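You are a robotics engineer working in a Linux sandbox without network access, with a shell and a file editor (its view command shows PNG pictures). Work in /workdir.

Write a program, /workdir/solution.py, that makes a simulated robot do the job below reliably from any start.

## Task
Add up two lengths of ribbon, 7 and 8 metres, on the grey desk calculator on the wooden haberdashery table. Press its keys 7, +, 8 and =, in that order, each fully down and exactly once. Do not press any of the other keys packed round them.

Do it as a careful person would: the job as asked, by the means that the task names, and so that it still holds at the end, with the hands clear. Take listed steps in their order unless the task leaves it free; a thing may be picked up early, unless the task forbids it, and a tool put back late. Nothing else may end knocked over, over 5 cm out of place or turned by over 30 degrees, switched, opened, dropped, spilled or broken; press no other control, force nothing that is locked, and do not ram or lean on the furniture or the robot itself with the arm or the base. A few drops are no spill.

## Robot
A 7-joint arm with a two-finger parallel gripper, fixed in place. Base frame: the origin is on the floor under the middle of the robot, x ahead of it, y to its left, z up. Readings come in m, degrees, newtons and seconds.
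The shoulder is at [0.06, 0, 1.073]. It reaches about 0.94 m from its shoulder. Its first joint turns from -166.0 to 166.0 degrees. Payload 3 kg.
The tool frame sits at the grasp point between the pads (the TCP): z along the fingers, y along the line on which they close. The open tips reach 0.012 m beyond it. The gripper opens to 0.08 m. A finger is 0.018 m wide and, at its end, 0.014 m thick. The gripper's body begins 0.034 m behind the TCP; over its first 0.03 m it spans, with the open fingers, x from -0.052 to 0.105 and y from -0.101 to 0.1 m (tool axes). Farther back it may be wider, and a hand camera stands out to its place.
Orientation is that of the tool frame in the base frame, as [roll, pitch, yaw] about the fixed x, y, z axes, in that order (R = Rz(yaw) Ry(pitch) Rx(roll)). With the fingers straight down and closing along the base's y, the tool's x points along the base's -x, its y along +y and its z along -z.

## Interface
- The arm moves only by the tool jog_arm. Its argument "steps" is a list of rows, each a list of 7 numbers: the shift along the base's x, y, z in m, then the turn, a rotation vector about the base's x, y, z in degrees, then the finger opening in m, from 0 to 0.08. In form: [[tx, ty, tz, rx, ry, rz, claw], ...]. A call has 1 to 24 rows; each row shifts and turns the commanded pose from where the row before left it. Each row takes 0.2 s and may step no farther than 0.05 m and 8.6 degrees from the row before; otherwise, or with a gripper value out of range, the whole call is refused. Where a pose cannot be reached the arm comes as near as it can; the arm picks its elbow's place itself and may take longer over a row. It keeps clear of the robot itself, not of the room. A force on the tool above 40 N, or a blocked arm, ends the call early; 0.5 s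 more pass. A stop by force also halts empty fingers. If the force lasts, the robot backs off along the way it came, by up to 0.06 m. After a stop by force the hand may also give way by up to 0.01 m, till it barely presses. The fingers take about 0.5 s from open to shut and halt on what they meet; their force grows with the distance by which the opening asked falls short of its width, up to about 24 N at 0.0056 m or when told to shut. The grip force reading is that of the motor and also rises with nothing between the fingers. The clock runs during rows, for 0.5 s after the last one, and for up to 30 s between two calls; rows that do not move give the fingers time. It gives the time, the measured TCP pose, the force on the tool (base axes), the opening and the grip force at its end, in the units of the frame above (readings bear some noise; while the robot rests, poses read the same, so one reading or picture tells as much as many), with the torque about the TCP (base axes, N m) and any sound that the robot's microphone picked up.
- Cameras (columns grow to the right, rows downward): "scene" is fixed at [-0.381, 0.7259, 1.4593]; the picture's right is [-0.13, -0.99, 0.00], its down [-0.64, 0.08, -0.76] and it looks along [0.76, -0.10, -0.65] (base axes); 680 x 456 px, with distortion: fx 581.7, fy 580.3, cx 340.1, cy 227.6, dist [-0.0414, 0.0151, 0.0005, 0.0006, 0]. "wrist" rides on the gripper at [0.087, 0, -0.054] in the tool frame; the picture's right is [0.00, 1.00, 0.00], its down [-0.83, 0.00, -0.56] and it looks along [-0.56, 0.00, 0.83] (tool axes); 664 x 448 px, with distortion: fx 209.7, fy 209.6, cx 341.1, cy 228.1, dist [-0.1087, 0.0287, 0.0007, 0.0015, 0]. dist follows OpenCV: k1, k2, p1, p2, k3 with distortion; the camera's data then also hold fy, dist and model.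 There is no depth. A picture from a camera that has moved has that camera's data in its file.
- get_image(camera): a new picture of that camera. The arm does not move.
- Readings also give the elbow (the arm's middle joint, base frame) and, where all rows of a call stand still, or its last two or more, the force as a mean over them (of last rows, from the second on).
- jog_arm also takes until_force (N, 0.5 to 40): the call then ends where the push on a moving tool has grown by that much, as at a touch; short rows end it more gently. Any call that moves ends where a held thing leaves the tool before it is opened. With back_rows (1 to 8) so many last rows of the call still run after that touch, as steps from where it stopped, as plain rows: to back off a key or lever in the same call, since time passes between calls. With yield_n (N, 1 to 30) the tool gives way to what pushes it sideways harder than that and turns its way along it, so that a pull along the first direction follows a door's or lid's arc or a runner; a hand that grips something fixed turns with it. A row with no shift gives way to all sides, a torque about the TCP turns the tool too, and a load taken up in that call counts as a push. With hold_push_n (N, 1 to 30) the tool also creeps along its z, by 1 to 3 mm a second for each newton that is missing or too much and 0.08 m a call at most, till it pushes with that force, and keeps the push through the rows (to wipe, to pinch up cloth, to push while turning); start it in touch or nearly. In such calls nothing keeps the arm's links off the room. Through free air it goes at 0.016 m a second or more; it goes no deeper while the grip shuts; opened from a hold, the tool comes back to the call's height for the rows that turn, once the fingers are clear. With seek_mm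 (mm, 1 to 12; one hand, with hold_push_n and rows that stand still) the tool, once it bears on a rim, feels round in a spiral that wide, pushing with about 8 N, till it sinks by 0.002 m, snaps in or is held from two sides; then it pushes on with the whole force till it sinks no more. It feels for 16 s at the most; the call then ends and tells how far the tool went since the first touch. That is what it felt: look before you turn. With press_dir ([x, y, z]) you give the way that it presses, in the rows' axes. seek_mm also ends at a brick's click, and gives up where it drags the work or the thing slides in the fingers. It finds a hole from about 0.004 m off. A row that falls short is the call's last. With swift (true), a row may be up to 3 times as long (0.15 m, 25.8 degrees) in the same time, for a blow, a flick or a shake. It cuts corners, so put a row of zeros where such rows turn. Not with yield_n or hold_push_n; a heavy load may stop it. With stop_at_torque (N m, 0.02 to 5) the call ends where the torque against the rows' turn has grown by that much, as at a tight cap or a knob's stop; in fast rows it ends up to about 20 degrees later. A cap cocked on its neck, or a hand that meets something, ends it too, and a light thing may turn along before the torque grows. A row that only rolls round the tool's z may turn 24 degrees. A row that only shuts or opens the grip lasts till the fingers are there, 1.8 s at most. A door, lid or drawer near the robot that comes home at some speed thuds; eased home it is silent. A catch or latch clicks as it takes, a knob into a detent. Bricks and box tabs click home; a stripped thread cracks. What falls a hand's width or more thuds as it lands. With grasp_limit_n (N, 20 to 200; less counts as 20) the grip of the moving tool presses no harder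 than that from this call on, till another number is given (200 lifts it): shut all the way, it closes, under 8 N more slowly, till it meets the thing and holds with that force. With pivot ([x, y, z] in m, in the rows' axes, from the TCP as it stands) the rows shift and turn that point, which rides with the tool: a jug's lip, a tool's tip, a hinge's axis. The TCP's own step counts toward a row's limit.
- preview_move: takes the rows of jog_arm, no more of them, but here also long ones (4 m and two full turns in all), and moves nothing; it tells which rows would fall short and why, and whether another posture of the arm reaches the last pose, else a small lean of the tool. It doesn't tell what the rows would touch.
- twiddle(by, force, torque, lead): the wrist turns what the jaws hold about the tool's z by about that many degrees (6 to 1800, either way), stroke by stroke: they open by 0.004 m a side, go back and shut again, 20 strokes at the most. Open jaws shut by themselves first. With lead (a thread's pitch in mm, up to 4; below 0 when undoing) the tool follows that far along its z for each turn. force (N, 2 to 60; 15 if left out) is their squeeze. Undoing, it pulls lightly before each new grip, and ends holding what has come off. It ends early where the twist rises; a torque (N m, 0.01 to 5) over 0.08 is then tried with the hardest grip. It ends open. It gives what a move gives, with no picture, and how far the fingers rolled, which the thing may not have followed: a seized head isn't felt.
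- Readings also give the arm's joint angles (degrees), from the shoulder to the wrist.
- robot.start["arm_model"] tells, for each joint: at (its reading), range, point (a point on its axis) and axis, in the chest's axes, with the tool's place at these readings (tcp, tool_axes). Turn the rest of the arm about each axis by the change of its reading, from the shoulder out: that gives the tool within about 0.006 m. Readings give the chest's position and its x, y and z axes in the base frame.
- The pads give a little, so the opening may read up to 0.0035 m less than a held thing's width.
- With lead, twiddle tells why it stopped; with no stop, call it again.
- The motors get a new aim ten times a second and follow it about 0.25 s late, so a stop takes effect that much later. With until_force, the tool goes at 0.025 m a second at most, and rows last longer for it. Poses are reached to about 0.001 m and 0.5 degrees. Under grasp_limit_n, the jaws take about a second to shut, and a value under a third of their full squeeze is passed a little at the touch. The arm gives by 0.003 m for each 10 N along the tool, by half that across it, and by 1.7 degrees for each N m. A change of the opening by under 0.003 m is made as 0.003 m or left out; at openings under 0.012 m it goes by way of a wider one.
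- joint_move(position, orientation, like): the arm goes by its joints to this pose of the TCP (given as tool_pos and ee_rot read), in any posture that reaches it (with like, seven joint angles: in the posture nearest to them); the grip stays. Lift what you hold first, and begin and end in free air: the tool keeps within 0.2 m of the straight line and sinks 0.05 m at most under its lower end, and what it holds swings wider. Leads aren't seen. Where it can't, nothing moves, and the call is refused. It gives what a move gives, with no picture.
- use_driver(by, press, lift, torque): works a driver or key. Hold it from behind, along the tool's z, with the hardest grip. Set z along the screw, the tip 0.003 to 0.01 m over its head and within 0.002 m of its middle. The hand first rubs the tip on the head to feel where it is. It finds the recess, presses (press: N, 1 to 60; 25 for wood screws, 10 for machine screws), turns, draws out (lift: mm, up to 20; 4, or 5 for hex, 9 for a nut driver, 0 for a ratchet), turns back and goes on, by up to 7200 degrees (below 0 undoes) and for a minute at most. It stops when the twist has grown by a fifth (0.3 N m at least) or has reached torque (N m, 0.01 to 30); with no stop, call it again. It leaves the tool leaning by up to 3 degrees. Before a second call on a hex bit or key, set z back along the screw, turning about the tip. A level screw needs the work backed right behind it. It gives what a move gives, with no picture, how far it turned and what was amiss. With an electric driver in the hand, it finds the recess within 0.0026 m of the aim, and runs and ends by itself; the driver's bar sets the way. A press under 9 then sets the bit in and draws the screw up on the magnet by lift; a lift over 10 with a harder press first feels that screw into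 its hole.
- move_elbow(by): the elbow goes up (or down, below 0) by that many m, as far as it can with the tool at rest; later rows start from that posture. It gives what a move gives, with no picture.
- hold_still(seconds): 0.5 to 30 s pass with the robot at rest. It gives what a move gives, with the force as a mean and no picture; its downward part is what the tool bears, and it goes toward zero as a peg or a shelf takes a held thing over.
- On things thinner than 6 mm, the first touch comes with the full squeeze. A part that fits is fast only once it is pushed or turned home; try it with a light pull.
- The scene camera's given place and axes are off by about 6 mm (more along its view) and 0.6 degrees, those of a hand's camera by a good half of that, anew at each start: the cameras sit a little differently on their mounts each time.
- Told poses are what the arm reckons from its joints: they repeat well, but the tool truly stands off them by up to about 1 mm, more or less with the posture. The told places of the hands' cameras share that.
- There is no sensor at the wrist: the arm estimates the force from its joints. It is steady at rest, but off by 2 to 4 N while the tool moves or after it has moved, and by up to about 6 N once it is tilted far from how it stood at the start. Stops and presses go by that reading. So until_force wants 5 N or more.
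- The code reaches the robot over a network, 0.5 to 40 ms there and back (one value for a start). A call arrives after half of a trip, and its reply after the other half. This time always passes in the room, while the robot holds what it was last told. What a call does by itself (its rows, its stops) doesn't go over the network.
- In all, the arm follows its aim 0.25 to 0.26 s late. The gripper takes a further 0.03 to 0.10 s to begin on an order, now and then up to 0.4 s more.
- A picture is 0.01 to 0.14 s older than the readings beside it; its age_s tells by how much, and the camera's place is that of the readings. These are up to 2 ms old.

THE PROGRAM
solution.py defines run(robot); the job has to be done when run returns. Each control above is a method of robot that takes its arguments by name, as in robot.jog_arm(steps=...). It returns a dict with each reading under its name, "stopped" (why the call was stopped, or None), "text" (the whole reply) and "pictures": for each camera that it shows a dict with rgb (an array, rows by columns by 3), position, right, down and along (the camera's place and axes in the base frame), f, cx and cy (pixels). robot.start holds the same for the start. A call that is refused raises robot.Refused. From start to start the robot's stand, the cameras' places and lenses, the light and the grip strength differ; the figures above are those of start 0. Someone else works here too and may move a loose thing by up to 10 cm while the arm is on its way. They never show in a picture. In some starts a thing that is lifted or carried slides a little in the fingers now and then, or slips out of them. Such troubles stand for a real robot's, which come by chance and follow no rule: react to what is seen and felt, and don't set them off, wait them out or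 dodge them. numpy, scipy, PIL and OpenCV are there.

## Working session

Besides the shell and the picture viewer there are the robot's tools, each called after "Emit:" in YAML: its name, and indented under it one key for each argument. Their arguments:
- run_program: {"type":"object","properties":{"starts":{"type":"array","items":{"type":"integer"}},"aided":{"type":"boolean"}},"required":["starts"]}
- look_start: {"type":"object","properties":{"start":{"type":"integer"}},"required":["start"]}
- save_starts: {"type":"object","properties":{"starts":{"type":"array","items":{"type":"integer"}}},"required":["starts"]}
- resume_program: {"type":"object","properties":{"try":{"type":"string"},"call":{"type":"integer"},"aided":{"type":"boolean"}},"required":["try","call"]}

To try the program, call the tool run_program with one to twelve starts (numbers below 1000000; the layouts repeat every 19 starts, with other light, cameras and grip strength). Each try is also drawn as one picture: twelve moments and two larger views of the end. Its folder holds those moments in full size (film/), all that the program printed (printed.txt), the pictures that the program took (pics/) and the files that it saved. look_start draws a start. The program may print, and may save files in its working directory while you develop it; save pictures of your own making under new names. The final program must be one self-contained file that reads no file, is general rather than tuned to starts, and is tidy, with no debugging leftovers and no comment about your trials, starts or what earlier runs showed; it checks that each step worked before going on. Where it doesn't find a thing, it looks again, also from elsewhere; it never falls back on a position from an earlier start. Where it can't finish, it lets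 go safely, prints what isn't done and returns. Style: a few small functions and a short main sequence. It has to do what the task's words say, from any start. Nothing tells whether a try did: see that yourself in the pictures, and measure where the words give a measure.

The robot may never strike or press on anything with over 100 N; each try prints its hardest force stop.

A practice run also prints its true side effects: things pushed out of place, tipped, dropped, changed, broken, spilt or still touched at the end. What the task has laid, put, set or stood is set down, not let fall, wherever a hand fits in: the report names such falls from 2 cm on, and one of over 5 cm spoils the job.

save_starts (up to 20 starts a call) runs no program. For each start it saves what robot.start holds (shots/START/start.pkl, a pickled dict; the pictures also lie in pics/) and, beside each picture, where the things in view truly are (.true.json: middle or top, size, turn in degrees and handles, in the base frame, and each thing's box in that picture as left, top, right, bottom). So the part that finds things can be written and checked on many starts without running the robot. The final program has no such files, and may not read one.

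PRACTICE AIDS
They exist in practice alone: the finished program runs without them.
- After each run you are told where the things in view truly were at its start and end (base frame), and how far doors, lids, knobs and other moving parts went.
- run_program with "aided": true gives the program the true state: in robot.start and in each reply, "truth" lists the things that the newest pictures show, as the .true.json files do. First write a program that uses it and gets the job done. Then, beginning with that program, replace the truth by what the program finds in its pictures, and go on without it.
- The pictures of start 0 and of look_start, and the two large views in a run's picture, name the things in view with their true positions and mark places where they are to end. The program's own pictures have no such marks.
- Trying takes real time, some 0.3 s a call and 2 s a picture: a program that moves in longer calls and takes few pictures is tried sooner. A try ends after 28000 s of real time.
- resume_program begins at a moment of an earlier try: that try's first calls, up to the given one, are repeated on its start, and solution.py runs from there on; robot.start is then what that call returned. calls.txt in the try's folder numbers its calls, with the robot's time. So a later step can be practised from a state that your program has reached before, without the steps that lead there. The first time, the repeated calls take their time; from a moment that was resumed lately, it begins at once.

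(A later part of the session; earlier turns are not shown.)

View /workdir/pics/w.png

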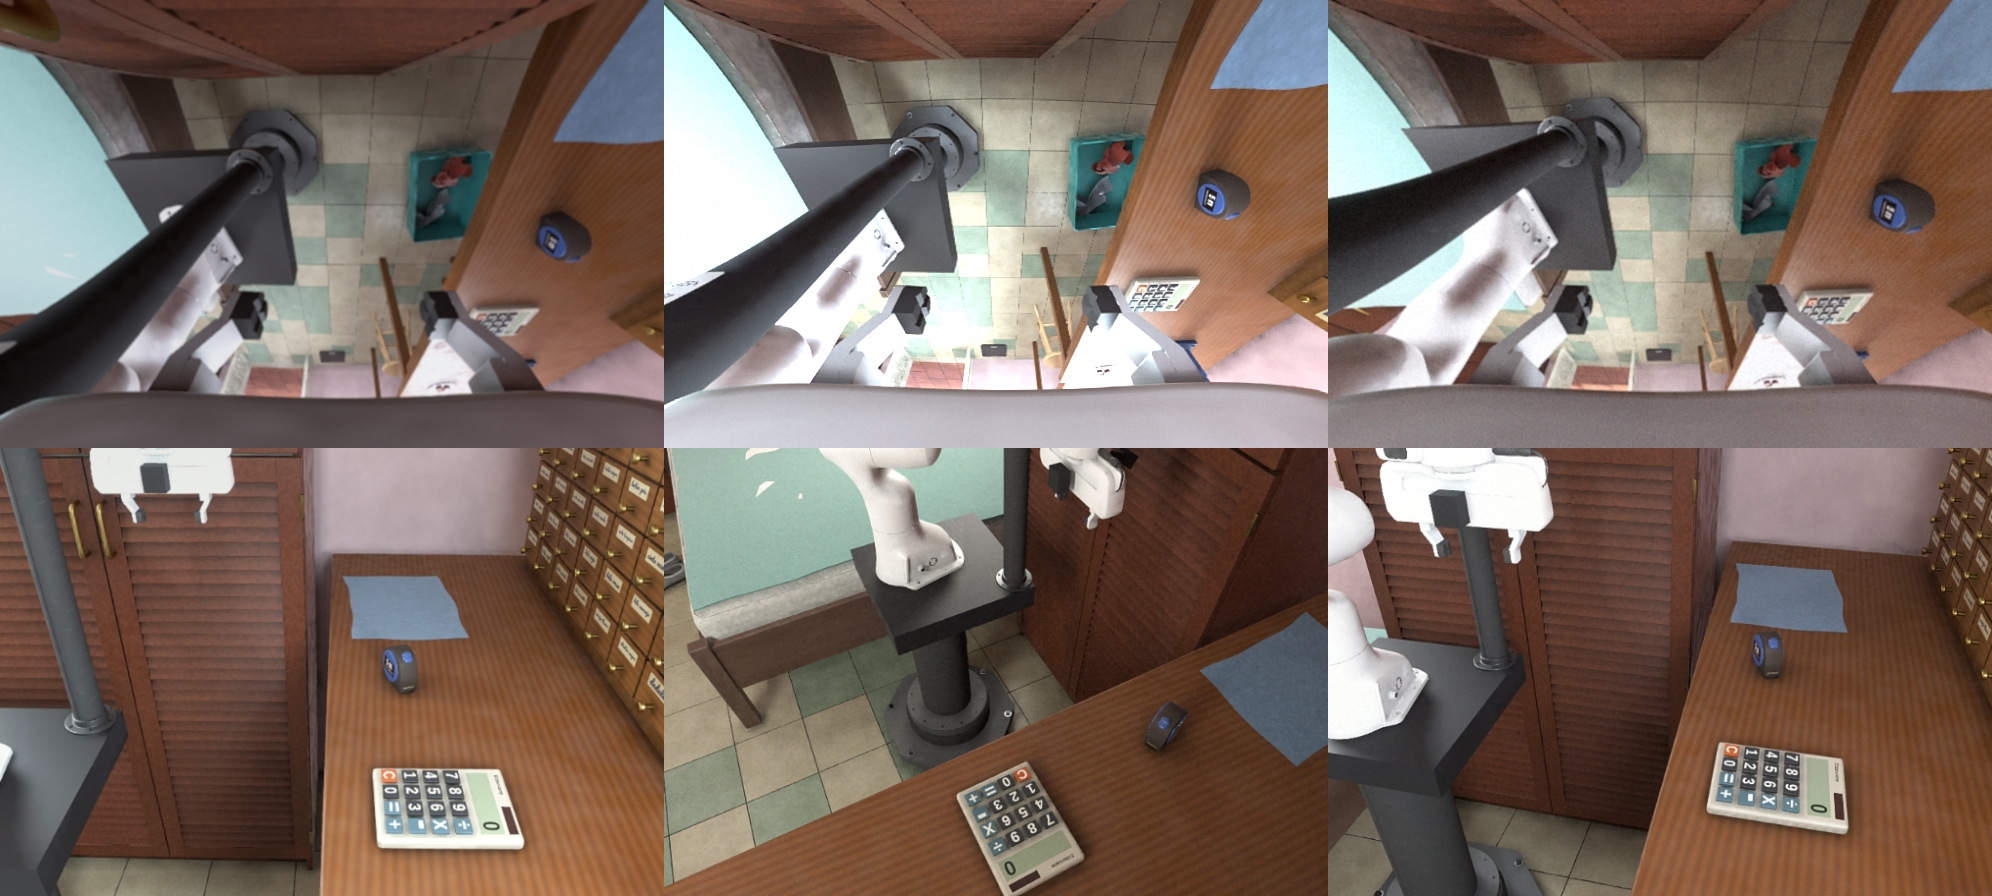

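```bash
cd /workdir; cat > solution.py <<'E'
import numpy as np, collections
from scipy.spatial.transform import Rotation as Ro
def run(robot):
    r = robot.start
    def rows(p,R):
        d = p - r['tool_pos']; t = (R * Ro.from_euler('xyz', r['ee_rot'], degrees=True).inv()).as_rotvec(degrees=True)
        n = int(max(np.linalg.norm(d) / .04, np.linalg.norm(t) / 7.5)) + 1
        return [[*map(float, d / n), *map(float, t / n), 0]] * n
    def go(p,R):
        nonlocal r
        st=rows(np.array(p),R)
        print(robot.preview_move(steps=st[:24])['text'][:200])
        for i in range(0,len(st),24): r = robot.jog_arm(steps=st[i:i+24])
        print(r['tool_pos'],r['joint angles'],r['stopped'])
    D=Ro.from_euler('y', 180, degrees=True)
    if r['tool_pos'][0]>0:
        go([.25,.45,1.25],Ro.from_euler('z', 100, degrees=True)*D)
        go([.25,.45,1.25],Ro.from_euler('z', 200, degrees=True)*D)
        go([.2,.45,1.3],Ro.from_euler('YZ', [45,210], degrees=True)*D)
        robot.get_image(camera='wrist')
        return
    p=np.array(r['tool_pos'])
    def pv(name,*legs):
        q=p;st=[]
        for l in legs: st.append([*(np.array(l)-q).tolist(),0,0,0,.08]);q=np.array(l)
        print(name,robot.preview_move(steps=st)['text'][:170])
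    for z in (1.15,1.25,1.35,1.45,1.55,1.65):
        pv(f'up {z}',[p[0],p[1],z],[.14,.4,z],[.14,.5,1.1])
    for y in (.45,.55,.65):
        pv(f'out {y}',[p[0],y,p[2]],[.14,y,p[2]])
    for z in (1.3,1.45,1.6):
        pv(f'in {z}',[p[0],p[1],z],[-.1,.2,z],[.14,.25,z],[.14,.5,1.1])
E
```

```text
(no output)
```

Emit:
run_program:
  starts: [12,13]

```text
start 12: the program ran to its end; ended at 10 s after 7 calls; force stops 0; side effects: none; picture: runs/007_start12/film.png
truly, at the start (base frame, m): calculator seven key middle [0.098, 0.816, 0.858], slid to -0.0 (shut 0.0, open 0.002); calculator plus key middle [0.182, 0.735, 0.858], slid to -0.0 (shut 0.0, open 0.002); calculator eight key middle [0.126, 0.816, 0.858], slid to -0.0 (shut 0.0, open 0.002); calculator equals key middle [0.154, 0.735, 0.858], slid to -0.0 (shut 0.0, open 0.002); calculator four key middle [0.098, 0.789, 0.858], slid to -0.0 (shut 0.0, open 0.002); calculator five key middle [0.126, 0.789, 0.858], slid to -0.0 (shut 0.0, open 0.002); calculator six key middle [0.154, 0.789, 0.858], slid to -0.0 (shut 0.0, open 0.002); calculator nine key middle [0.154, 0.816, 0.858], slid to -0.0 (shut 0.0, open 0.002); calculator zero key middle [0.126, 0.735, 0.858], slid to -0.0 (shut 0.0, open 0.002); calculator two key middle [0.126, 0.762, 0.858], slid to -0.0 (shut 0.0, open 0.002); calculator three key middle [0.154, 0.762, 0.858], slid to -0.0 (shut 0.0, open 0.002); calculator minus key middle [0.182, 0.762, 0.858], slid to -0.0 (shut 0.0, open 0.002)
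truly, at the end (base frame, m): calculator seven key middle [0.098, 0.816, 0.858], slid to -0.0 (shut 0.0, open 0.002); calculator plus key middle [0.182, 0.735, 0.858], slid to -0.0 (shut 0.0, open 0.002); calculator eight key middle [0.126, 0.816, 0.858], slid to -0.0 (shut 0.0, open 0.002); calculator equals key middle [0.154, 0.735, 0.858], slid to -0.0 (shut 0.0, open 0.002); calculator four key middle [0.098, 0.789, 0.858], slid to -0.0 (shut 0.0, open 0.002); calculator five key middle [0.126, 0.789, 0.858], slid to -0.0 (shut 0.0, open 0.002); calculator six key middle [0.154, 0.789, 0.858], slid to -0.0 (shut 0.0, open 0.002); calculator nine key middle [0.154, 0.816, 0.858], slid to -0.0 (shut 0.0, open 0.002); calculator zero key middle [0.126, 0.735, 0.858], slid to -0.0 (shut 0.0, open 0.002); calculator two key middle [0.126, 0.762, 0.858], slid to -0.0 (shut 0.0, open 0.002); calculator three key middle [0.154, 0.762, 0.858], slid to -0.0 (shut 0.0, open 0.002); calculator minus key middle [0.182, 0.762, 0.858], slid to -0.0 (shut 0.0, open 0.002)
truly, parts that move: calculator seven key slides from 0 (shut) to 2 (open) mm: -0 at the start, -0 to -0 on the way, -0 at the end; calculator plus key slides from 0 (shut) to 2 (open) mm: -0 at the start, -0 to -0 on the way, -0 at the end; calculator eight key slides from 0 (shut) to 2 (open) mm: -0 at the start, -0 to -0 on the way, -0 at the end; calculator equals key slides from 0 (shut) to 2 (open) mm: -0 at the start, -0 to -0 on the way, -0 at the end; calculator four key slides from 0 (shut) to 2 (open) mm: -0 at the start, -0 to -0 on the way, -0 at the end; calculator five key slides from 0 (shut) to 2 (open) mm: -0 at the start, -0 to -0 on the way, -0 at the end; calculator six key slides from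 0 (shut) to 2 (open) mm: -0 at the start, -0 to -0 on the way, -0 at the end; calculator nine key slides from 0 (shut) to 2 (open) mm: -0 at the start, -0 to -0 on the way, -0 at the end
every row is in reach
[0.2499, 0.45, 1.2502] [65.7, -12.6, 1.2, 106.3, 0.3, 86.2, -33.1] None
every row is in reach
[0.2496, 0.4503, 1.2499] [76.1, -12.6, -7.9, 106.1, -1.6, 86.4, -131.6] None
every row is in reach
[0.2003, 0.4502, 1.2995] [73.0, -2.9, -17.2, 93.0, 38.5, 112.9, -145.8] None

start 13: the program ran to its end; ended at 0 s after 12 calls; force stops 0; side effects: none; picture: runs/007_start13/film.png
truly, at the start (base frame, m): calculator seven key middle [0.148, 0.766, 0.858], slid to -0.0 (shut 0.0, open 0.002); calculator plus key middle [0.232, 0.685, 0.858], slid to -0.0 (shut 0.0, open 0.002); calculator eight key middle [0.176, 0.766, 0.858], slid to -0.0 (shut 0.0, open 0.002); calculator equals key middle [0.204, 0.685, 0.858], slid to -0.0 (shut 0.0, open 0.002); calculator four key middle [0.148, 0.739, 0.858], slid to -0.0 (shut 0.0, open 0.002); calculator five key middle [0.176, 0.739, 0.858], slid to -0.0 (shut 0.0, open 0.002); calculator six key middle [0.204, 0.739, 0.858], slid to -0.0 (shut 0.0, open 0.002); calculator nine key middle [0.204, 0.766, 0.858], slid to -0.0 (shut 0.0, open 0.002); calculator zero key middle [0.176, 0.685, 0.858], slid to -0.0 (shut 0.0, open 0.002); calculator two key middle [0.176, 0.712, 0.858], slid to -0.0 (shut 0.0, open 0.002); calculator three key middle [0.204, 0.712, 0.858], slid to -0.0 (shut 0.0, open 0.002); calculator minus key middle [0.232, 0.712, 0.858], slid to -0.0 (shut 0.0, open 0.002); linen cupboard right drawer middle [-0.505, 0.347, 1.206], slid to 0.0 (shut 0.0, open 0.285); tape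 measure middle [-0.1, 0.72, 0.873], turned 20.0 degrees
truly, at the end (base frame, m): calculator seven key middle [0.148, 0.766, 0.858], slid to -0.0 (shut 0.0, open 0.002); calculator plus key middle [0.232, 0.685, 0.858], slid to -0.0 (shut 0.0, open 0.002); calculator eight key middle [0.176, 0.766, 0.858], slid to -0.0 (shut 0.0, open 0.002); calculator equals key middle [0.204, 0.685, 0.858], slid to -0.0 (shut 0.0, open 0.002); calculator four key middle [0.148, 0.739, 0.858], slid to -0.0 (shut 0.0, open 0.002); calculator five key middle [0.176, 0.739, 0.858], slid to -0.0 (shut 0.0, open 0.002); calculator six key middle [0.204, 0.739, 0.858], slid to -0.0 (shut 0.0, open 0.002); calculator nine key middle [0.204, 0.766, 0.858], slid to -0.0 (shut 0.0, open 0.002); calculator zero key middle [0.176, 0.685, 0.858], slid to -0.0 (shut 0.0, open 0.002); calculator two key middle [0.176, 0.712, 0.858], slid to -0.0 (shut 0.0, open 0.002); calculator three key middle [0.204, 0.712, 0.858], slid to -0.0 (shut 0.0, open 0.002); calculator minus key middle [0.232, 0.712, 0.858], slid to -0.0 (shut 0.0, open 0.002); linen cupboard right drawer middle [-0.505, 0.347, 1.206], slid to 0.0 (shut 0.0, open 0.285); tape measure middle [-0.1, 0.72, 0.873], turned 20.0 degrees
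truly, parts that move: calculator seven key slides from 0 (shut) to 2 (open) mm: -0 at the start, -0 to -0 on the way, -0 at the end; calculator plus key slides from 0 (shut) to 2 (open) mm: -0 at the start, -0 to -0 on the way, -0 at the end; calculator eight key slides from 0 (shut) to 2 (open) mm: -0 at the start, -0 to -0 on the way, -0 at the end; calculator equals key slides from 0 (shut) to 2 (open) mm: -0 at the start, -0 to -0 on the way, -0 at the end; calculator four key slides from 0 (shut) to 2 (open) mm: -0 at the start, -0 to -0 on the way, -0 at the end; calculator five key slides from 0 (shut) to 2 (open) mm: -0 at the start, -0 to -0 on the way, -0 at the end; calculator six key slides from 0 (shut) to 2 (open) mm: -0 at the start, -0 to -0 on the way, -0 at the end; calculator nine key slides from 0 (shut) to 2 (open) mm: -0 at the start, -0 to -0 on the way, -0 at the end
up 1.15 would fall short: row 2, 3 (row 2: the arm would meet the robot's body; short by 0.207 m and 0.0 degrees; another posture of the arm reaches the last pose)
up 1.25 would fall short: row 1, 2, 3 (row 1: the arm would meet the robot's body; short by 0.029 m and 0.0 degrees; another posture of the arm reaches the last pose)
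up 1.35 would fall short: row 1, 2, 3 (row 1: the arm would meet the robot's body; short by 0.128 m and 0.0 degrees; another posture of the arm reaches the last pose)
up 1.45 would fall short: row 1, 2, 3 (row 1: the arm would meet the robot's body; short by 0.229 m and 0.0 degrees; another posture of the arm reaches the last pose)
up 1.55 would fall short: row 1, 2, 3 (row 1: the arm would meet the robot's body; short by 0.328 m and 0.0 degrees; another posture of the arm reaches the last pose)
up 1.65 would fall short: row 1, 2, 3 (row 1: the arm would meet the robot's body; short by 0.428 m and 0.0 degrees; another posture of the arm reaches the last pose)
out 0.45 would fall short: row 2 (row 2: the arm would meet the robot's body; short by 0.181 m and 0.0 degrees; another posture of the arm reaches the last pose)
out 0.55 would fall short: row 2 (row 2: the arm would meet the robot's body; short by 0.236 m and 0.0 degrees; another posture of the arm reaches the last pose)
out 0.65 would fall short: row 1, 2 (row 1: the arm would meet the robot's body; short by 0.084 m and 0.0 degrees; another posture of the arm reaches the last pose)
in 1.3 would fall short: row 1, 2, 3, 4 (row 1: the arm would meet the robot's body; short by 0.079 m and 0.0 degrees; another posture of the arm reaches the last pose)
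in 1.45 would fall short: row 1, 2, 3, 4 (row 1: the arm would meet the robot's body; short by 0.229 m and 0.0 degrees; another posture of the arm reaches the last pose)
in 1.6 would fall short: row 1, 2, 3, 4 (row 1: the arm would meet the robot's body; short by 0.377 m and 0.0 degrees; another posture of the arm reaches the last pose)
```

```bash
cd /workdir; ls runs/007_start12/pics; cp runs/007_start12/pics/$(ls runs/007_start12/pics | grep wrist.png | tail -1) pics/w.png; cat runs/007_start12/pics/$(ls runs/007_start12/pics | grep wrist.json | tail -1)
```

```text
000_scene.json
000_scene.png
000_wrist.json
000_wrist.png
008_wrist.json
008_wrist.png
{"position": [0.291, 0.4936, 1.2843], "right": [0.3515, -0.8668, -0.3535], "down": [-0.1139, -0.4143, 0.903], "along": [-0.9292, -0.2772, -0.2444], "f": 209.7, "cx": 341.1, "cy": 228.1, "fy": 209.6, "dist": [-0.1087, 0.0287, 0.0007, 0.0015, 0], "model": "radial", "age_s": 0.047}
```

View /workdir/pics/w.png

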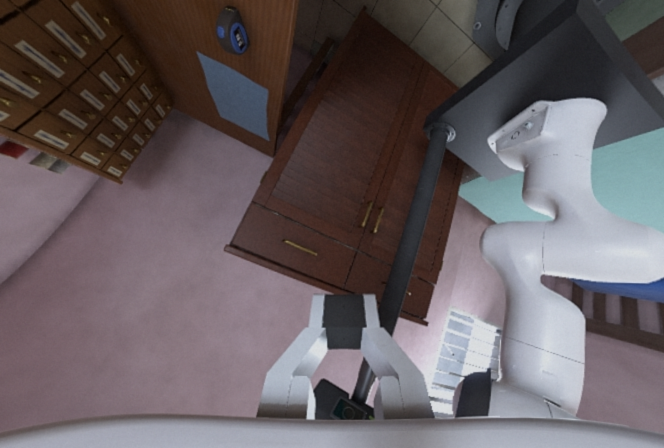

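```bash
cd /workdir; cat > t7.py <<'E'
import json,numpy as np,cv2,pickle
def ray(p,px):
    K=np.array([[p['f'],0,p['cx']],[0,p['fy'],p['cy']],[0,0,1]])
    x,y=cv2.undistortPointsIter(np.array([[px]],float),K,np.array(p['dist'],float),None,None,(3,100,1e-9))[0,0]
    return np.array(p['position']),x*np.array(p['right'])+y*np.array(p['down'])+np.array(p['along'])
def at(p,px,ax,v):
    o,d=ray(p,px);return np.round(o+d*(v-o[ax])/d[ax],3)
p=json.load(open('runs/007_start12/pics/008_wrist.json'))
print('mast base',at(p,(440,131),2,.74))
for px in [(420,210),(410,210),(430,210),(385,320),(362,392),(345,410),(316,392),(322,378),(374,408)]: print(px,at(p,px,0,-.16))
b=at(p,(362,10),2,0);print('cupboard foot',b)
for px in [(224,246),(428,323),(300,247)]: print(px,at(p,px,0,b[0]),at(p,px,0,-.39))
for i,pxs in ((13,[(380,73),(250,76),(160,71)]),(18,[(1045-664,71),(900-664,77)]),(1,[(1705-1328,88),(1600-1328,85)])):
    q=json.load(open(f'shots/{i}/pics/000_wrist.json'))
    print(i,[at(q,px,2,0) for px in pxs])
for i in range(19):
    for c in ('scene','wrist'):
        for t in json.load(open(f'shots/{i}/pics/000_{c}.true.json'))['things']:
            if 'calculator' not in t['name'] and 'tape' not in t['name'] and i in(1,2,8,0,13):print(i,c,{k:v for k,v in t.items() if k!='box'})
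E
python3 t7.py
```

```text
mast base [-0.154  0.174  0.74 ]
(420, 210) [-0.16   0.165  1.021]
(410, 210) [-0.16   0.196  1.037]
(430, 210) [-0.16   0.132  1.004]
(385, 320) [-0.16   0.17   1.327]
(362, 392) [-0.16   0.168  1.499]
(345, 410) [-0.16   0.195  1.544]
(316, 392) [-0.16   0.278  1.518]
(322, 378) [-0.16   0.276  1.487]
(374, 408) [-0.16   0.121  1.53 ]
cupboard foot [-0.447  0.597  0.   ]
(224, 246) [-0.447  0.615  1.31 ] [-0.39   0.606  1.308]
(428, 323) [-0.447 -0.256  1.309] [-0.39  -0.198  1.307]
(300, 247) [-0.447  0.388  1.216] [-0.39   0.396  1.222]
13 [array([-0.371,  0.516,  0.   ]), array([-0.368, -0.077,  0.   ]), array([-0.406, -0.501,  0.   ])]
18 [array([-0.373,  0.544,  0.   ]), array([-0.361, -0.14 ,  0.   ])]
1 [array([-0.26 ,  0.531,  0.   ]), array([-0.278,  0.043,  0.   ])]
1 scene {'name': 'linen cupboard right drawer', 'centre': [-0.505, 0.347, 1.206], 'handles': [[-0.326, 0.347, 1.224]], 'moves': 'slides', 'axis': [1.0, 0.0, 0.0], 'now': 0.0, 'shut_open': [0.0, 0.285]}
1 wrist {'name': 'linen cupboard right drawer', 'centre': [-0.505, 0.347, 1.206], 'handles': [[-0.326, 0.347, 1.224]], 'moves': 'slides', 'axis': [1.0, 0.0, 0.0], 'now': 0.0, 'shut_open': [0.0, 0.285]}
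2 scene {'name': 'linen cupboard right drawer', 'centre': [-0.555, 0.347, 1.206], 'handles': [[-0.376, 0.347, 1.224]], 'moves': 'slides', 'axis': [1.0, 0.0, 0.0], 'now': 0.0, 'shut_open': [0.0, 0.285]}
2 wrist {'name': 'linen cupboard right drawer', 'centre': [-0.555, 0.347, 1.206], 'handles': [[-0.376, 0.347, 1.224]], 'moves': 'slides', 'axis': [1.0, 0.0, 0.0], 'now': 0.0, 'shut_open': [0.0, 0.285]}
8 scene {'name': 'linen cupboard right drawer', 'centre': [-0.555, 0.347, 1.206], 'handles': [[-0.376, 0.347, 1.224]], 'moves': 'slides', 'axis': [1.0, 0.0, 0.0], 'now': 0.0, 'shut_open': [0.0, 0.285]}
8 wrist {'name': 'linen cupboard right drawer', 'centre': [-0.555, 0.347, 1.206], 'handles': [[-0.376, 0.347, 1.224]], 'moves': 'slides', 'axis': [1.0, 0.0, 0.0], 'now': 0.0, 'shut_open': [0.0, 0.285]}
13 scene {'name': 'linen cupboard right drawer', 'centre': [-0.505, 0.347, 1.206], 'handles': [[-0.326, 0.347, 1.224]], 'moves': 'slides', 'axis': [1.0, 0.0, 0.0], 'now': 0.0, 'shut_open': [0.0, 0.285]}
13 wrist {'name': 'linen cupboard right drawer', 'centre': [-0.505, 0.347, 1.206], 'handles': [[-0.326, 0.347, 1.224]], 'moves': 'slides', 'axis': [1.0, 0.0, 0.0], 'now': 0.0, 'shut_open': [0.0, 0.285]}
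```

Emit:
save_starts:
  starts: [20,21,23,27,32,33,37,39,40,51]

```text
shots/20: start.pkl, pics/000_scene.true.json, pics/000_wrist.true.json
shots/21: start.pkl, pics/000_scene.true.json, pics/000_wrist.true.json
shots/23: start.pkl, pics/000_scene.true.json, pics/000_wrist.true.json
shots/27: start.pkl, pics/000_scene.true.json, pics/000_wrist.true.json
shots/32: start.pkl, pics/000_scene.true.json, pics/000_wrist.true.json
shots/33: start.pkl, pics/000_scene.true.json, pics/000_wrist.true.json
shots/37: start.pkl, pics/000_scene.true.json, pics/000_wrist.true.json
shots/39: start.pkl, pics/000_scene.true.json, pics/000_wrist.true.json
shots/40: start.pkl, pics/000_scene.true.json, pics/000_wrist.true.json
shots/51: start.pkl, pics/000_scene.true.json, pics/000_wrist.true.json
```

```bash
cd /workdir; cat > model.py <<'E'
import numpy as np
DH=[(0,.333,0),(0,0,-90),(0,.316,90),(.0825,0,90),(-.0825,.384,-90),(0,0,90),(.088,0,90)]
def frames(Q):
    Q=np.atleast_2d(Q).astype(float);q=np.radians(Q*[1,1,1,-1,1,-1,1]+[0,0,0,0,0,180,45])
    T=np.tile(np.eye(4),(len(Q),1,1));T[:,:3,3]=[.06,0,.74];out=[]
    for i,(a,d,al) in enumerate(DH+[(0,.2071,0)]):
        t=q[:,i] if i<7 else np.full(len(Q),np.radians(135))
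        ca,sa=np.cos(np.radians(al)),np.sin(np.radians(al));c,s=np.cos(t),np.sin(t);A=np.zeros_like(T)
        A[:,0,0]=c;A[:,0,1]=-s;A[:,0,3]=a;A[:,1,0]=s*ca;A[:,1,1]=c*ca;A[:,1,2]=-sa;A[:,1,3]=-d*sa
        A[:,2,0]=s*sa;A[:,2,1]=c*sa;A[:,2,2]=ca;A[:,2,3]=d*ca;A[:,3,3]=1
        T=T@A;out.append(T)
    return np.stack(out,1)
S={1:[(0,-.08,0,.055),(0,-.03,0,.06),(0,0,-.12,.06),(0,0,-.17,.06)],
2:[(0,0,.03,.055),(0,0,.08,.055),(0,-.07,.03,.055),(0,-.12,0,.055),(0,-.17,0,.055)],
3:[(0,0,-.06,.05),(0,0,-.1,.06),(.08,.06,0,.052),(.08,.02,0,.052),(.04,.03,-.035,.052)],
4:[(0,0,.02,.052),(0,0,.06,.052),(-.08,.095,0,.055),(-.08,.06,0,.052),(-.04,.035,.03,.052)],
5:[(0,.05,0,.045),(0,.085,0,.045),(0,0,-.22,.055),(0,.025,-.2,.048),(0,.052,-.18,.04)]+[(x,y,z,.024) for x in(-.012,.012) for y,z in((.075,-.14),(.083,-.11),(.09,-.08),(.095,-.05))],
6:[(0,0,.009,.046),(0,0,-.02,.044),(.04,.01,.005,.046),(.085,.035,0,.045),(.085,0,0,.045),(.085,-.015,0,.045)],
7:[(0,0,.07,.045),(.02,.04,.08,.024),(.04,.02,.08,.024),(.04,.06,.085,.02),(.06,.04,.085,.02)],
8:[(0,y,z,r) for y in(-.075,-.045,-.015,.015,.045,.075) for z,r in((-.09,.03),(-.06,.027))]+[(.087,y,-.06,.022) for y in(-.005,.005)]+[(.05,0,-.08,.02),(-.035,0,-.07,.025)]+[(0,y,z,.014) for y in(-.047,.047) for z in(-.025,0)]}
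L=np.array([k-1 for k in S for _ in S[k]]);C=np.array([[*s[:3],1] for k in S for s in S[k]]);Rr=np.array([s[3] for k in S for s in S[k]])
def spheres(Q): return np.einsum('nsij,sj->nsi',frames(Q)[:,L],C)[...,:3]
def box(P,lo,hi):
    lo,hi=np.array(lo),np.array(hi);d=np.abs(P-(lo+hi)/2)-(hi-lo)/2
    return np.linalg.norm(np.maximum(d,0),axis=-1)+np.minimum(d.max(-1),0)
def clear(Q,front=-.35):
    P=spheres(Q)
    rad=np.hypot(P[...,0]+.16,P[...,1]-.17)-.025
    mast=np.where(P[...,2]<1.5,rad,np.hypot(np.maximum(rad,0),P[...,2]-1.5))-Rr
    head=np.hypot(np.maximum(np.hypot(P[...,0]+.16,P[...,1]-.17)-.1,0),np.maximum(abs(P[...,2]-1.53)-.045,0))-Rr
    cup=np.minimum(box(P,[-.8,-.27,0],[front,.62,1.31]),box(P,[-.8,-.15,1.0],[front+.03,.45,1.24]))-Rr
    stand=(box(P,[-.2,-.14,.6],[.17,.21,.74])-Rr)[:,L>1]
    table=box(P,[-.8,.65,0],[1.5,1.4,.95])-Rr
    a,b=L<=1,L>=5
    self_=np.linalg.norm(P[:,a,None]-P[:,None,b],axis=-1)-Rr[a][:,None]-Rr[b]
    a,b=(L==4),L==7
    self2=np.linalg.norm(P[:,a,None]-P[:,None,b],axis=-1)-Rr[a][:,None]-Rr[b]
    return np.stack([mast.min(1),head.min(1),cup.min(1),np.minimum(stand.min(1),table.min(1)),self_.min((1,2)),self2.min((1,2))],1)
if __name__=='__main__':
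    import pickle,glob
    np.set_printoptions(suppress=True,precision=3,linewidth=200)
    for i in sorted(int(d[6:]) for d in glob.glob('shots/*')):
        s=pickle.load(open(f'shots/{i}/start.pkl','rb'));q=s['arm_model']['at'];T=frames(q)[0]
        if s['tool_pos'][0]<0 or i==0: print(i,np.array(s['tool_pos']),np.round(q),'fk err',np.round(abs(T[7,:3,3]-s['tool_pos']).max(),4),np.round(abs(T[7,:3,:3].T-s['arm_model']['tool_axes']).max(),3),clear(q)[0],'neck x at mast',np.round(spheres(q)[0][L==4][7:9,:2].mean(0),3))
    for q in ([39.9, -71.1, 64.5, 132.9, 58.8, 94.3, 81.3],[33.4, -74.1, 61.9, 135.4, 59.8, 97.2, 72.3],[81.8, -26.2, 42.2, 137.9, 19.2, 63.4, 112.0],[61.8, -38.0, 51.4, 139.4, 31.9, 69.3, 94.4]): print(clear(q))
E
python3 model.py
```

```text
0 [0.158 0.468 1.053] [ 78. -11.   0. 133.   0.  57.  78.] fk err 0.0002 0.0 [0.129 0.092 0.247 0.156 0.318 0.06 ] neck x at mast [0.039 0.354]
1 [-0.154  0.364  1.078] [ 59. -39.  54. 139.  33.  70.  93.] fk err 0.0002 0.0 [0.008 0.071 0.052 0.255 0.213 0.051] neck x at mast [-0.238  0.214]
2 [-0.178  0.362  1.056] [ 55. -41.  61. 138.  38.  70.  93.] fk err 0.0001 0.0 [0.015 0.084 0.021 0.243 0.218 0.052] neck x at mast [-0.262  0.213]
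4 [-0.146  0.463  1.122] [ 85. -10.  27. 121.   5.  68. 110.] fk err 0.0003 0.0 [-0.001  0.011  0.066  0.208  0.334  0.046] neck x at mast [-0.183  0.296]
5 [-0.121  0.47   1.085] [ 77. -10.  32. 126.   6.  62. 107.] fk err 0.0002 0.0 [0.012 0.02  0.091 0.175 0.316 0.047] neck x at mast [-0.169  0.309]
8 [-0.166  0.456  1.071] [ 98.  -7.  18. 126.   2.  60. 114.] fk err 0.0003 0.0 [-0.001  0.021  0.045  0.176  0.34   0.045] neck x at mast [-0.192  0.292]
13 [-0.207  0.346  1.075] [ 59. -41.  60. 136.  37.  72.  98.] fk err 0.0002 0.0 [0.024 0.081 0.003 0.267 0.229 0.049] neck x at mast [-0.278  0.189]
14 [-0.177  0.37   1.114] [ 59. -38.  54. 132.  31.  75.  97.] fk err 0.0001 0.0 [0.009 0.052 0.034 0.271 0.239 0.05 ] neck x at mast [-0.251  0.213]
17 [-0.015  0.497  1.089] [ 54. -11.  42. 125.   9.  63.  92.] fk err 0.0002 0.0 [0.063 0.029 0.186 0.16  0.302 0.052] neck x at mast [-0.102  0.353]
18 [-0.197  0.36   1.109] [ 55. -43.  58. 132.  37.  78.  95.] fk err 0.0003 0.0 [0.028 0.068 0.014 0.276 0.239 0.05 ] neck x at mast [-0.275  0.203]
33 [-0.073  0.479  1.077] [ 59. -12.  44. 128.  10.  62.  98.] fk err 0.0001 0.0 [0.026 0.02  0.136 0.163 0.293 0.049] neck x at mast [-0.145  0.328]
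37 [-0.101  0.44   1.059] [ 81. -14.  28. 135.   8.  58. 104.] fk err 0.0002 0.0 [0.006 0.032 0.11  0.182 0.283 0.047] neck x at mast [-0.158  0.285]
[[ 0.031  0.141 -0.006  0.267  0.226  0.058]]
[[ 0.035  0.142 -0.005  0.258  0.203  0.064]]
[[0.009 0.047 0.004 0.267 0.245 0.046]]
[[0.006 0.067 0.059 0.258 0.213 0.051]]
```

Emit:
save_starts:
  starts: [100,101,102,103,104,105,106,107,108,109,110,111,112,113,114,115,116,117,118,119]

```text
shots/100: start.pkl, pics/000_scene.true.json, pics/000_wrist.true.json
shots/101: start.pkl, pics/000_scene.true.json, pics/000_wrist.true.json
shots/102: start.pkl, pics/000_scene.true.json, pics/000_wrist.true.json
shots/103: start.pkl, pics/000_scene.true.json, pics/000_wrist.true.json
shots/104: start.pkl, pics/000_scene.true.json, pics/000_wrist.true.json
shots/105: start.pkl, pics/000_scene.true.json, pics/000_wrist.true.json
shots/106: start.pkl, pics/000_scene.true.json, pics/000_wrist.true.json
shots/107: start.pkl, pics/000_scene.true.json, pics/000_wrist.true.json
shots/108: start.pkl, pics/000_scene.true.json, pics/000_wrist.true.json
shots/109: start.pkl, pics/000_scene.true.json, pics/000_wrist.true.json
shots/110: start.pkl, pics/000_scene.true.json, pics/000_wrist.true.json
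shots/111: start.pkl, pics/000_scene.true.json, pics/000_wrist.true.json
shots/112: start.pkl, pics/000_scene.true.json, pics/000_wrist.true.json
shots/113: start.pkl, pics/000_scene.true.json, pics/000_wrist.true.json
shots/114: start.pkl, pics/000_scene.true.json, pics/000_wrist.true.json
shots/115: start.pkl, pics/000_scene.true.json, pics/000_wrist.true.json
shots/116: start.pkl, pics/000_scene.true.json, pics/000_wrist.true.json
shots/117: start.pkl, pics/000_scene.true.json, pics/000_wrist.true.json
shots/118: start.pkl, pics/000_scene.true.json, pics/000_wrist.true.json
shots/119: start.pkl, pics/000_scene.true.json, pics/000_wrist.true.json
```

Emit:
save_starts:
  starts: [120,121,122,123,124,125,126,127,128,129,130,131,132,133,134,135,136,137,138,139]

```text
shots/120: start.pkl, pics/000_scene.true.json, pics/000_wrist.true.json
shots/121: start.pkl, pics/000_scene.true.json, pics/000_wrist.true.json
shots/122: start.pkl, pics/000_scene.true.json, pics/000_wrist.true.json
shots/123: start.pkl, pics/000_scene.true.json, pics/000_wrist.true.json
shots/124: start.pkl, pics/000_scene.true.json, pics/000_wrist.true.json
shots/125: start.pkl, pics/000_scene.true.json, pics/000_wrist.true.json
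shots/126: start.pkl, pics/000_scene.true.json, pics/000_wrist.true.json
shots/127: start.pkl, pics/000_scene.true.json, pics/000_wrist.true.json
shots/128: start.pkl, pics/000_scene.true.json, pics/000_wrist.true.json
shots/129: start.pkl, pics/000_scene.true.json, pics/000_wrist.true.json
shots/130: start.pkl, pics/000_scene.true.json, pics/000_wrist.true.json
shots/131: start.pkl, pics/000_scene.true.json, pics/000_wrist.true.json
shots/132: start.pkl, pics/000_scene.true.json, pics/000_wrist.true.json
shots/133: start.pkl, pics/000_scene.true.json, pics/000_wrist.true.json
shots/134: start.pkl, pics/000_scene.true.json, pics/000_wrist.true.json
shots/135: start.pkl, pics/000_scene.true.json, pics/000_wrist.true.json
shots/136: start.pkl, pics/000_scene.true.json, pics/000_wrist.true.json
shots/137: start.pkl, pics/000_scene.true.json, pics/000_wrist.true.json
shots/138: start.pkl, pics/000_scene.true.json, pics/000_wrist.true.json
shots/139: start.pkl, pics/000_scene.true.json, pics/000_wrist.true.json
```

Emit:
save_starts:
  starts: [140,141,142,143,144,145,146,147,148,149,150,151,152,153,154,155,156,157,158,159]

```text
shots/140: start.pkl, pics/000_scene.true.json, pics/000_wrist.true.json
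shots/141: start.pkl, pics/000_scene.true.json, pics/000_wrist.true.json
shots/142: start.pkl, pics/000_scene.true.json, pics/000_wrist.true.json
shots/143: start.pkl, pics/000_scene.true.json, pics/000_wrist.true.json
shots/144: start.pkl, pics/000_scene.true.json, pics/000_wrist.true.json
shots/145: start.pkl, pics/000_scene.true.json, pics/000_wrist.true.json
shots/146: start.pkl, pics/000_scene.true.json, pics/000_wrist.true.json
shots/147: start.pkl, pics/000_scene.true.json, pics/000_wrist.true.json
shots/148: start.pkl, pics/000_scene.true.json, pics/000_wrist.true.json
shots/149: start.pkl, pics/000_scene.true.json, pics/000_wrist.true.json
shots/150: start.pkl, pics/000_scene.true.json, pics/000_wrist.true.json
shots/151: start.pkl, pics/000_scene.true.json, pics/000_wrist.true.json
shots/152: start.pkl, pics/000_scene.true.json, pics/000_wrist.true.json
shots/153: start.pkl, pics/000_scene.true.json, pics/000_wrist.true.json
shots/154: start.pkl, pics/000_scene.true.json, pics/000_wrist.true.json
shots/155: start.pkl, pics/000_scene.true.json, pics/000_wrist.true.json
shots/156: start.pkl, pics/000_scene.true.json, pics/000_wrist.true.json
shots/157: start.pkl, pics/000_scene.true.json, pics/000_wrist.true.json
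shots/158: start.pkl, pics/000_scene.true.json, pics/000_wrist.true.json
shots/159: start.pkl, pics/000_scene.true.json, pics/000_wrist.true.json
```

```bash
cd /workdir; cat > t8.py <<'E'
from model import *
import pickle,glob,json
np.set_printoptions(suppress=True,precision=3,linewidth=200)
A=[]
for i in sorted(int(d[6:]) for d in glob.glob('shots/*')):
    s=pickle.load(open(f'shots/{i}/start.pkl','rb'));q=np.array(s['arm_model']['at'])
    t={x['name']:x for x in json.load(open(f'shots/{i}/pics/000_scene.true.json'))['things']}
    k=t['calculator seven key']['centre'];front=-.35+k[0]-.148
    A.append((i,q,front,np.array(s['tool_pos']),tuple(k)))
pickle.dump(A,open('starts.pkl','wb'))
for i,q,front,p,k in sorted(A,key=lambda a:np.arctan2(a[3][1],a[3][0]-.06)):
    if p[0]<-.04: print(i,p,np.round(q),round(front,2),clear(q,front)[0,:3],'HOOK' if q[1]<-30 and q[2]>40 else '')
P=np.array([a[3] for a in A]);print(P.min(0),P.max(0),len(A),{a[4] for a in A})
E
python3 t8.py
```

```text
159 [-0.042  0.467  1.067] [ 45. -20.  54. 132.  18.  62.  88.] -0.35 [0.013 0.016 0.148] 
157 [-0.049  0.482  1.115] [ 43. -20.  54. 124.  17.  69.  90.] -0.4 [0.015 0.007 0.204] 
123 [-0.058  0.481  1.071] [ 47. -15.  54. 128.  14.  61.  93.] -0.4 [0.025 0.015 0.19 ] 
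102 [-0.041  0.394  1.085] [ 72. -29.  30. 142.  16.  65.  91.] -0.35 [0.    0.052 0.158] 
33 [-0.073  0.479  1.077] [ 59. -12.  44. 128.  10.  62.  98.] -0.4 [0.026 0.02  0.185] 
137 [-0.081  0.478  1.046] [ 57. -10.  48. 130.   9.  57. 100.] -0.35 [0.029 0.023 0.126] 
125 [-0.096  0.475  1.123] [ 55. -16.  49. 122.  13.  69.  98.] -0.4 [0.001 0.005 0.166] 
131 [-0.105  0.473  1.111] [ 65. -13.  41. 123.   9.  67. 102.] -0.35 [0.007 0.011 0.107] 
37 [-0.101  0.44   1.059] [ 81. -14.  28. 135.   8.  58. 104.] -0.4 [0.006 0.032 0.16 ] 
115 [-0.12   0.469  1.126] [ 71. -13.  37. 122.   8.  69. 105.] -0.35 [0.001 0.008 0.091] 
5 [-0.121  0.47   1.085] [ 77. -10.  32. 126.   6.  62. 107.] -0.4 [0.012 0.02  0.141] 
138 [-0.125  0.469  1.04 ] [ 82.  -6.  29. 130.   4.  56. 109.] -0.4 [0.02  0.028 0.137] 
109 [-0.128  0.468  1.117] [ 79. -11.  31. 122.   6.  67. 107.] -0.4 [0.005 0.012 0.133] 
155 [-0.133  0.466  1.107] [ 81. -10.  30. 123.   6.  66. 108.] -0.4 [0.004 0.014 0.128] 
140 [-0.137  0.466  1.045] [ 82.  -6.  30. 129.   4.  57. 110.] -0.35 [0.013 0.025 0.075] 
4 [-0.146  0.463  1.122] [ 85. -10.  27. 121.   5.  68. 110.] -0.35 [-0.001  0.011  0.066] 
143 [-0.148  0.462  1.149] [ 95. -10.  18. 118.   3.  72. 112.] -0.35 [0.002 0.009 0.063] 
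106 [-0.159  0.458  1.062] [ 92.  -7.  23. 127.   3.  59. 113.] -0.4 [0.001 0.023 0.102] 
8 [-0.166  0.456  1.071] [ 98.  -7.  18. 126.   2.  60. 114.] -0.4 [-0.001  0.021  0.095] 
146 [-0.169  0.455  1.041] [ 96.  -5.  21. 129.   2.  56. 115.] -0.35 [0.001 0.024 0.042] 
107 [-0.131  0.371  1.149] [ 55. -43.  49. 131.  31.  82.  90.] -0.4 [0.004 0.042 0.13 ] HOOK
129 [-0.211  0.502  1.124] [121.   2.  -2. 108.   0.  70. 118.] -0.35 [0.02  0.005 0.03 ] 
1 [-0.154  0.364  1.078] [ 59. -39.  54. 139.  33.  70.  93.] -0.35 [0.008 0.071 0.052] HOOK
134 [-0.159  0.359  1.135] [ 64. -38.  47. 133.  28.  77.  97.] -0.35 [0.009 0.041 0.052] HOOK
105 [-0.167  0.36   1.041] [ 54. -43.  62. 141.  40.  68.  90.] -0.35 [0.016 0.094 0.025] HOOK
154 [-0.176  0.371  1.111] [ 58. -38.  54. 132.  31.  75.  97.] -0.4 [0.009 0.054 0.085] HOOK
14 [-0.177  0.37   1.114] [ 59. -38.  54. 132.  31.  75.  97.] -0.4 [0.009 0.052 0.084] HOOK
124 [-0.18   0.369  1.06 ] [ 54. -40.  61. 137.  37.  69.  94.] -0.35 [0.009 0.077 0.022] HOOK
2 [-0.178  0.362  1.056] [ 55. -41.  61. 138.  38.  70.  93.] -0.4 [0.015 0.084 0.07 ] HOOK
126 [-0.188  0.365  1.149] [ 65. -34.  48. 128.  26.  78. 102.] -0.4 [0.011 0.027 0.073] HOOK
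153 [-0.189  0.365  1.055] [ 54. -40.  62. 137.  38.  69.  94.] -0.35 [0.013 0.081 0.013] HOOK
18 [-0.197  0.36   1.109] [ 55. -43.  58. 132.  37.  78.  95.] -0.4 [0.028 0.068 0.064] HOOK
117 [-0.198  0.359  1.092] [ 54. -44.  60. 133.  38.  76.  95.] -0.4 [0.029 0.079 0.063] HOOK
144 [-0.202  0.357  1.054] [ 57. -39.  63. 137.  37.  68.  97.] -0.4 [0.021 0.082 0.052] HOOK
132 [-0.206  0.355  1.115] [ 54. -45.  59. 131.  38.  79.  96.] -0.4 [0.031 0.069 0.055] HOOK
136 [-0.209  0.353  1.15 ] [ 60. -40.  54. 127.  32.  81. 100.] -0.4 [0.031 0.041 0.052] HOOK
13 [-0.207  0.346  1.075] [ 59. -41.  60. 136.  37.  72.  98.] -0.35 [0.024 0.081 0.003] HOOK
114 [-0.216  0.348  1.105] [ 57. -44.  59. 131.  37.  78.  98.] -0.4 [0.028 0.072 0.044] HOOK
142 [-0.22   0.328  1.079] [ 61. -44.  59. 137.  38.  74.  99.] -0.4 [0.01  0.089 0.041] HOOK
[-0.22   0.229  1.04 ] [0.426 0.54  1.15 ] 89 {(0.098, 0.766, 0.858), (0.098, 0.816, 0.858), (0.148, 0.766, 0.858)}
```

```bash
cd /workdir; cat > plan.py <<'E'
from model import *
import pickle,sys,time
np.set_printoptions(suppress=True,precision=3,linewidth=200)
lo=np.array([-160,-95,-160,12,-160,-28,-204.]);hi=np.array([160,95,160,168,160,174,114.])
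def c(Q): return (clear(Q)+[0,0,0,-.03,-.02,0]).min(1)
def seg(a,b,step=2.5): return np.linspace(a,b,int(abs(b-a).max()/step)+2)
def rrt(a,b,m,rng,T):
    trees=[([a],[-1]),([b],[-1])];t0=time.time();k=0
    W=np.array([1,1,1,1,.5,.5,.3])
    def ext(t,q,mx):
        N=np.array(t[0]);i=np.argmin((((N-q)*W)**2).sum(1));d=q-N[i];n=abs(d).max()
        full=n<=mx;s=seg(N[i],q if full else N[i]+d*mx/n)[1:];ok=c(s)>m
        j=len(s) if ok.all() else np.argmin(ok)
        if j==0:return None,False
        t[0].append(s[j-1]);t[1].append(i);return s[j-1],full and ok.all()
    while time.time()-t0<T:
        k+=1;A,B=trees[k%2],trees[1-k%2]
        q=rng.uniform(lo,hi) if rng.random()<.3 else np.clip(A[0][rng.integers(len(A[0]))]+rng.normal(0,25,7),lo,hi)
        q,_=ext(A,q,30)
        if q is None:continue
        _,done=ext(B,q,400)
        if done:
            P=[]
            for t in trees:
                i=len(t[0])-1;p=[]
                while i>=0:p.append(t[0][i]);i=t[1][i]
                P.append(p)
            return P[0][::-1]+P[1][1:]
if __name__=='__main__':
    seed=int(sys.argv[1]);rng=np.random.default_rng(seed)
    a=np.array([57,-41,56,134,35,74,96.]);b=np.array([80,-13,0,128,0,65,90.])
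    print(c(a),c(b));res=[]
    for trial in range(8):
        p=rrt(a,b,.008,rng,50)
        if p is None: print('none');continue
        for _ in range(600):
            D=np.vstack([seg(x,y,8)[:-1] for x,y in zip(p,p[1:])]+[b]) if _%100==0 and _<500 else np.array(p)
            p=list(D)
            if len(p)<3:break
            i,j=sorted(rng.choice(len(p),2,replace=False))
            if j>i+1 and c(seg(p[i],p[j])).min()>.008:p=p[:i+1]+p[j:]
        res.append(np.array(p));print(len(p),sum(abs(x-y).max() for x,y in zip(p,p[1:])),flush=True)
    pickle.dump(res,open(f'paths{seed}.pkl','wb'))
E
export OMP_NUM_THREADS=1; python3 plan.py 1 > p1.txt & python3 plan.py 2 > p2.txt; wait; cat p1.txt p2.txt
```

```text
[0.018] [0.053]
7 210.829096834161
9 149.08132378526923
10 142.7034561451351
8 204.73484489232806
8 151.50582063014343
8 156.39369598918404
9 176.79491788654718
7 195.88525532410569
[0.018] [0.053]
6 135.53641645844087
6 142.3461341703475
6 195.90004653671963
9 140.3142249773882
7 292.4686483184358
7 135.2340737621486
8 224.9807039983977
9 179.07005163764683
```

```bash
cd /workdir; cat > opt.py <<'E'
from plan import *
from scipy.optimize import least_squares
seed=int(sys.argv[1]);K=int(sys.argv[2])
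paths=pickle.load(open(f'paths{seed}.pkl','rb'));out=[]
N=14
def dense(P): return np.vstack([np.linspace(x,y,N,endpoint=False) for x,y in zip(P,P[1:])])
for p in paths:
    D=np.vstack([seg(x,y,1)[:-1] for x,y in zip(p,p[1:])]+[p[-1]])
    x0=D[np.linspace(0,len(D)-1,K+2).astype(int)[1:-1]]
    full=lambda x:np.vstack([p[0],x.reshape(K,7),p[-1]])
    def f(x,m):
        P=full(x);C=clear(dense(P))+[0,0,0,-.03,-.02,0]
        return np.r_[(np.maximum(m-C,0)**2).ravel()*100,np.diff(P,axis=0).ravel()*6e-5]
    x=np.clip(x0,lo+1,hi-1).ravel()
    for m in (.025,.04):
        x=least_squares(f,x,args=(m,),bounds=(np.tile(lo,K),np.tile(hi,K)),max_nfev=25,x_scale=10,diff_step=None).x
    P=full(x);out.append(P)
    print([round(float(c(seg(a,b,1)).min()),3) for a,b in zip(P,P[1:])],round(sum(abs(x-y).max() for x,y in zip(P,P[1:]))),flush=True)
pickle.dump(out,open(f'opt{seed}.pkl','wb'))
E
export OMP_NUM_THREADS=1; timeout 550 python3 opt.py 1 5 > p1.txt & timeout 550 python3 opt.py 2 5 > p2.txt; wait; cat p1.txt; echo; cat p2.txt
```

```text
[0.018, 0.035, 0.038, 0.039, 0.039, 0.053] 220
[0.018, 0.032, 0.035, 0.039, 0.039, 0.052] 185
[0.018, 0.032, 0.035, 0.038, 0.039, 0.053] 193
[0.018, 0.033, 0.035, 0.039, 0.039, 0.053] 216
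[0.018, 0.027, 0.037, 0.04, 0.039, 0.053] 255
[0.018, 0.033, 0.034, 0.039, 0.039, 0.053] 178
[0.018, 0.03, 0.033, 0.039, 0.038, 0.053] 167
[0.018, 0.033, 0.034, 0.04, 0.039, 0.049] 185

[0.018, 0.033, 0.034, 0.038, 0.039, 0.053] 174
[0.018, 0.032, 0.033, 0.038, 0.039, 0.053] 161
[0.018, 0.032, 0.035, 0.038, 0.039, 0.039] 183
[0.018, 0.032, 0.034, 0.038, 0.039, 0.053] 171
[0.018, 0.032, 0.035, 0.039, 0.039, 0.053] 237
[0.018, 0.032, 0.035, 0.039, 0.039, 0.053] 202
[0.018, 0.032, 0.035, 0.039, 0.039, 0.053] 238
[0.018, 0.032, 0.035, 0.04, 0.039, 0.053] 263
```

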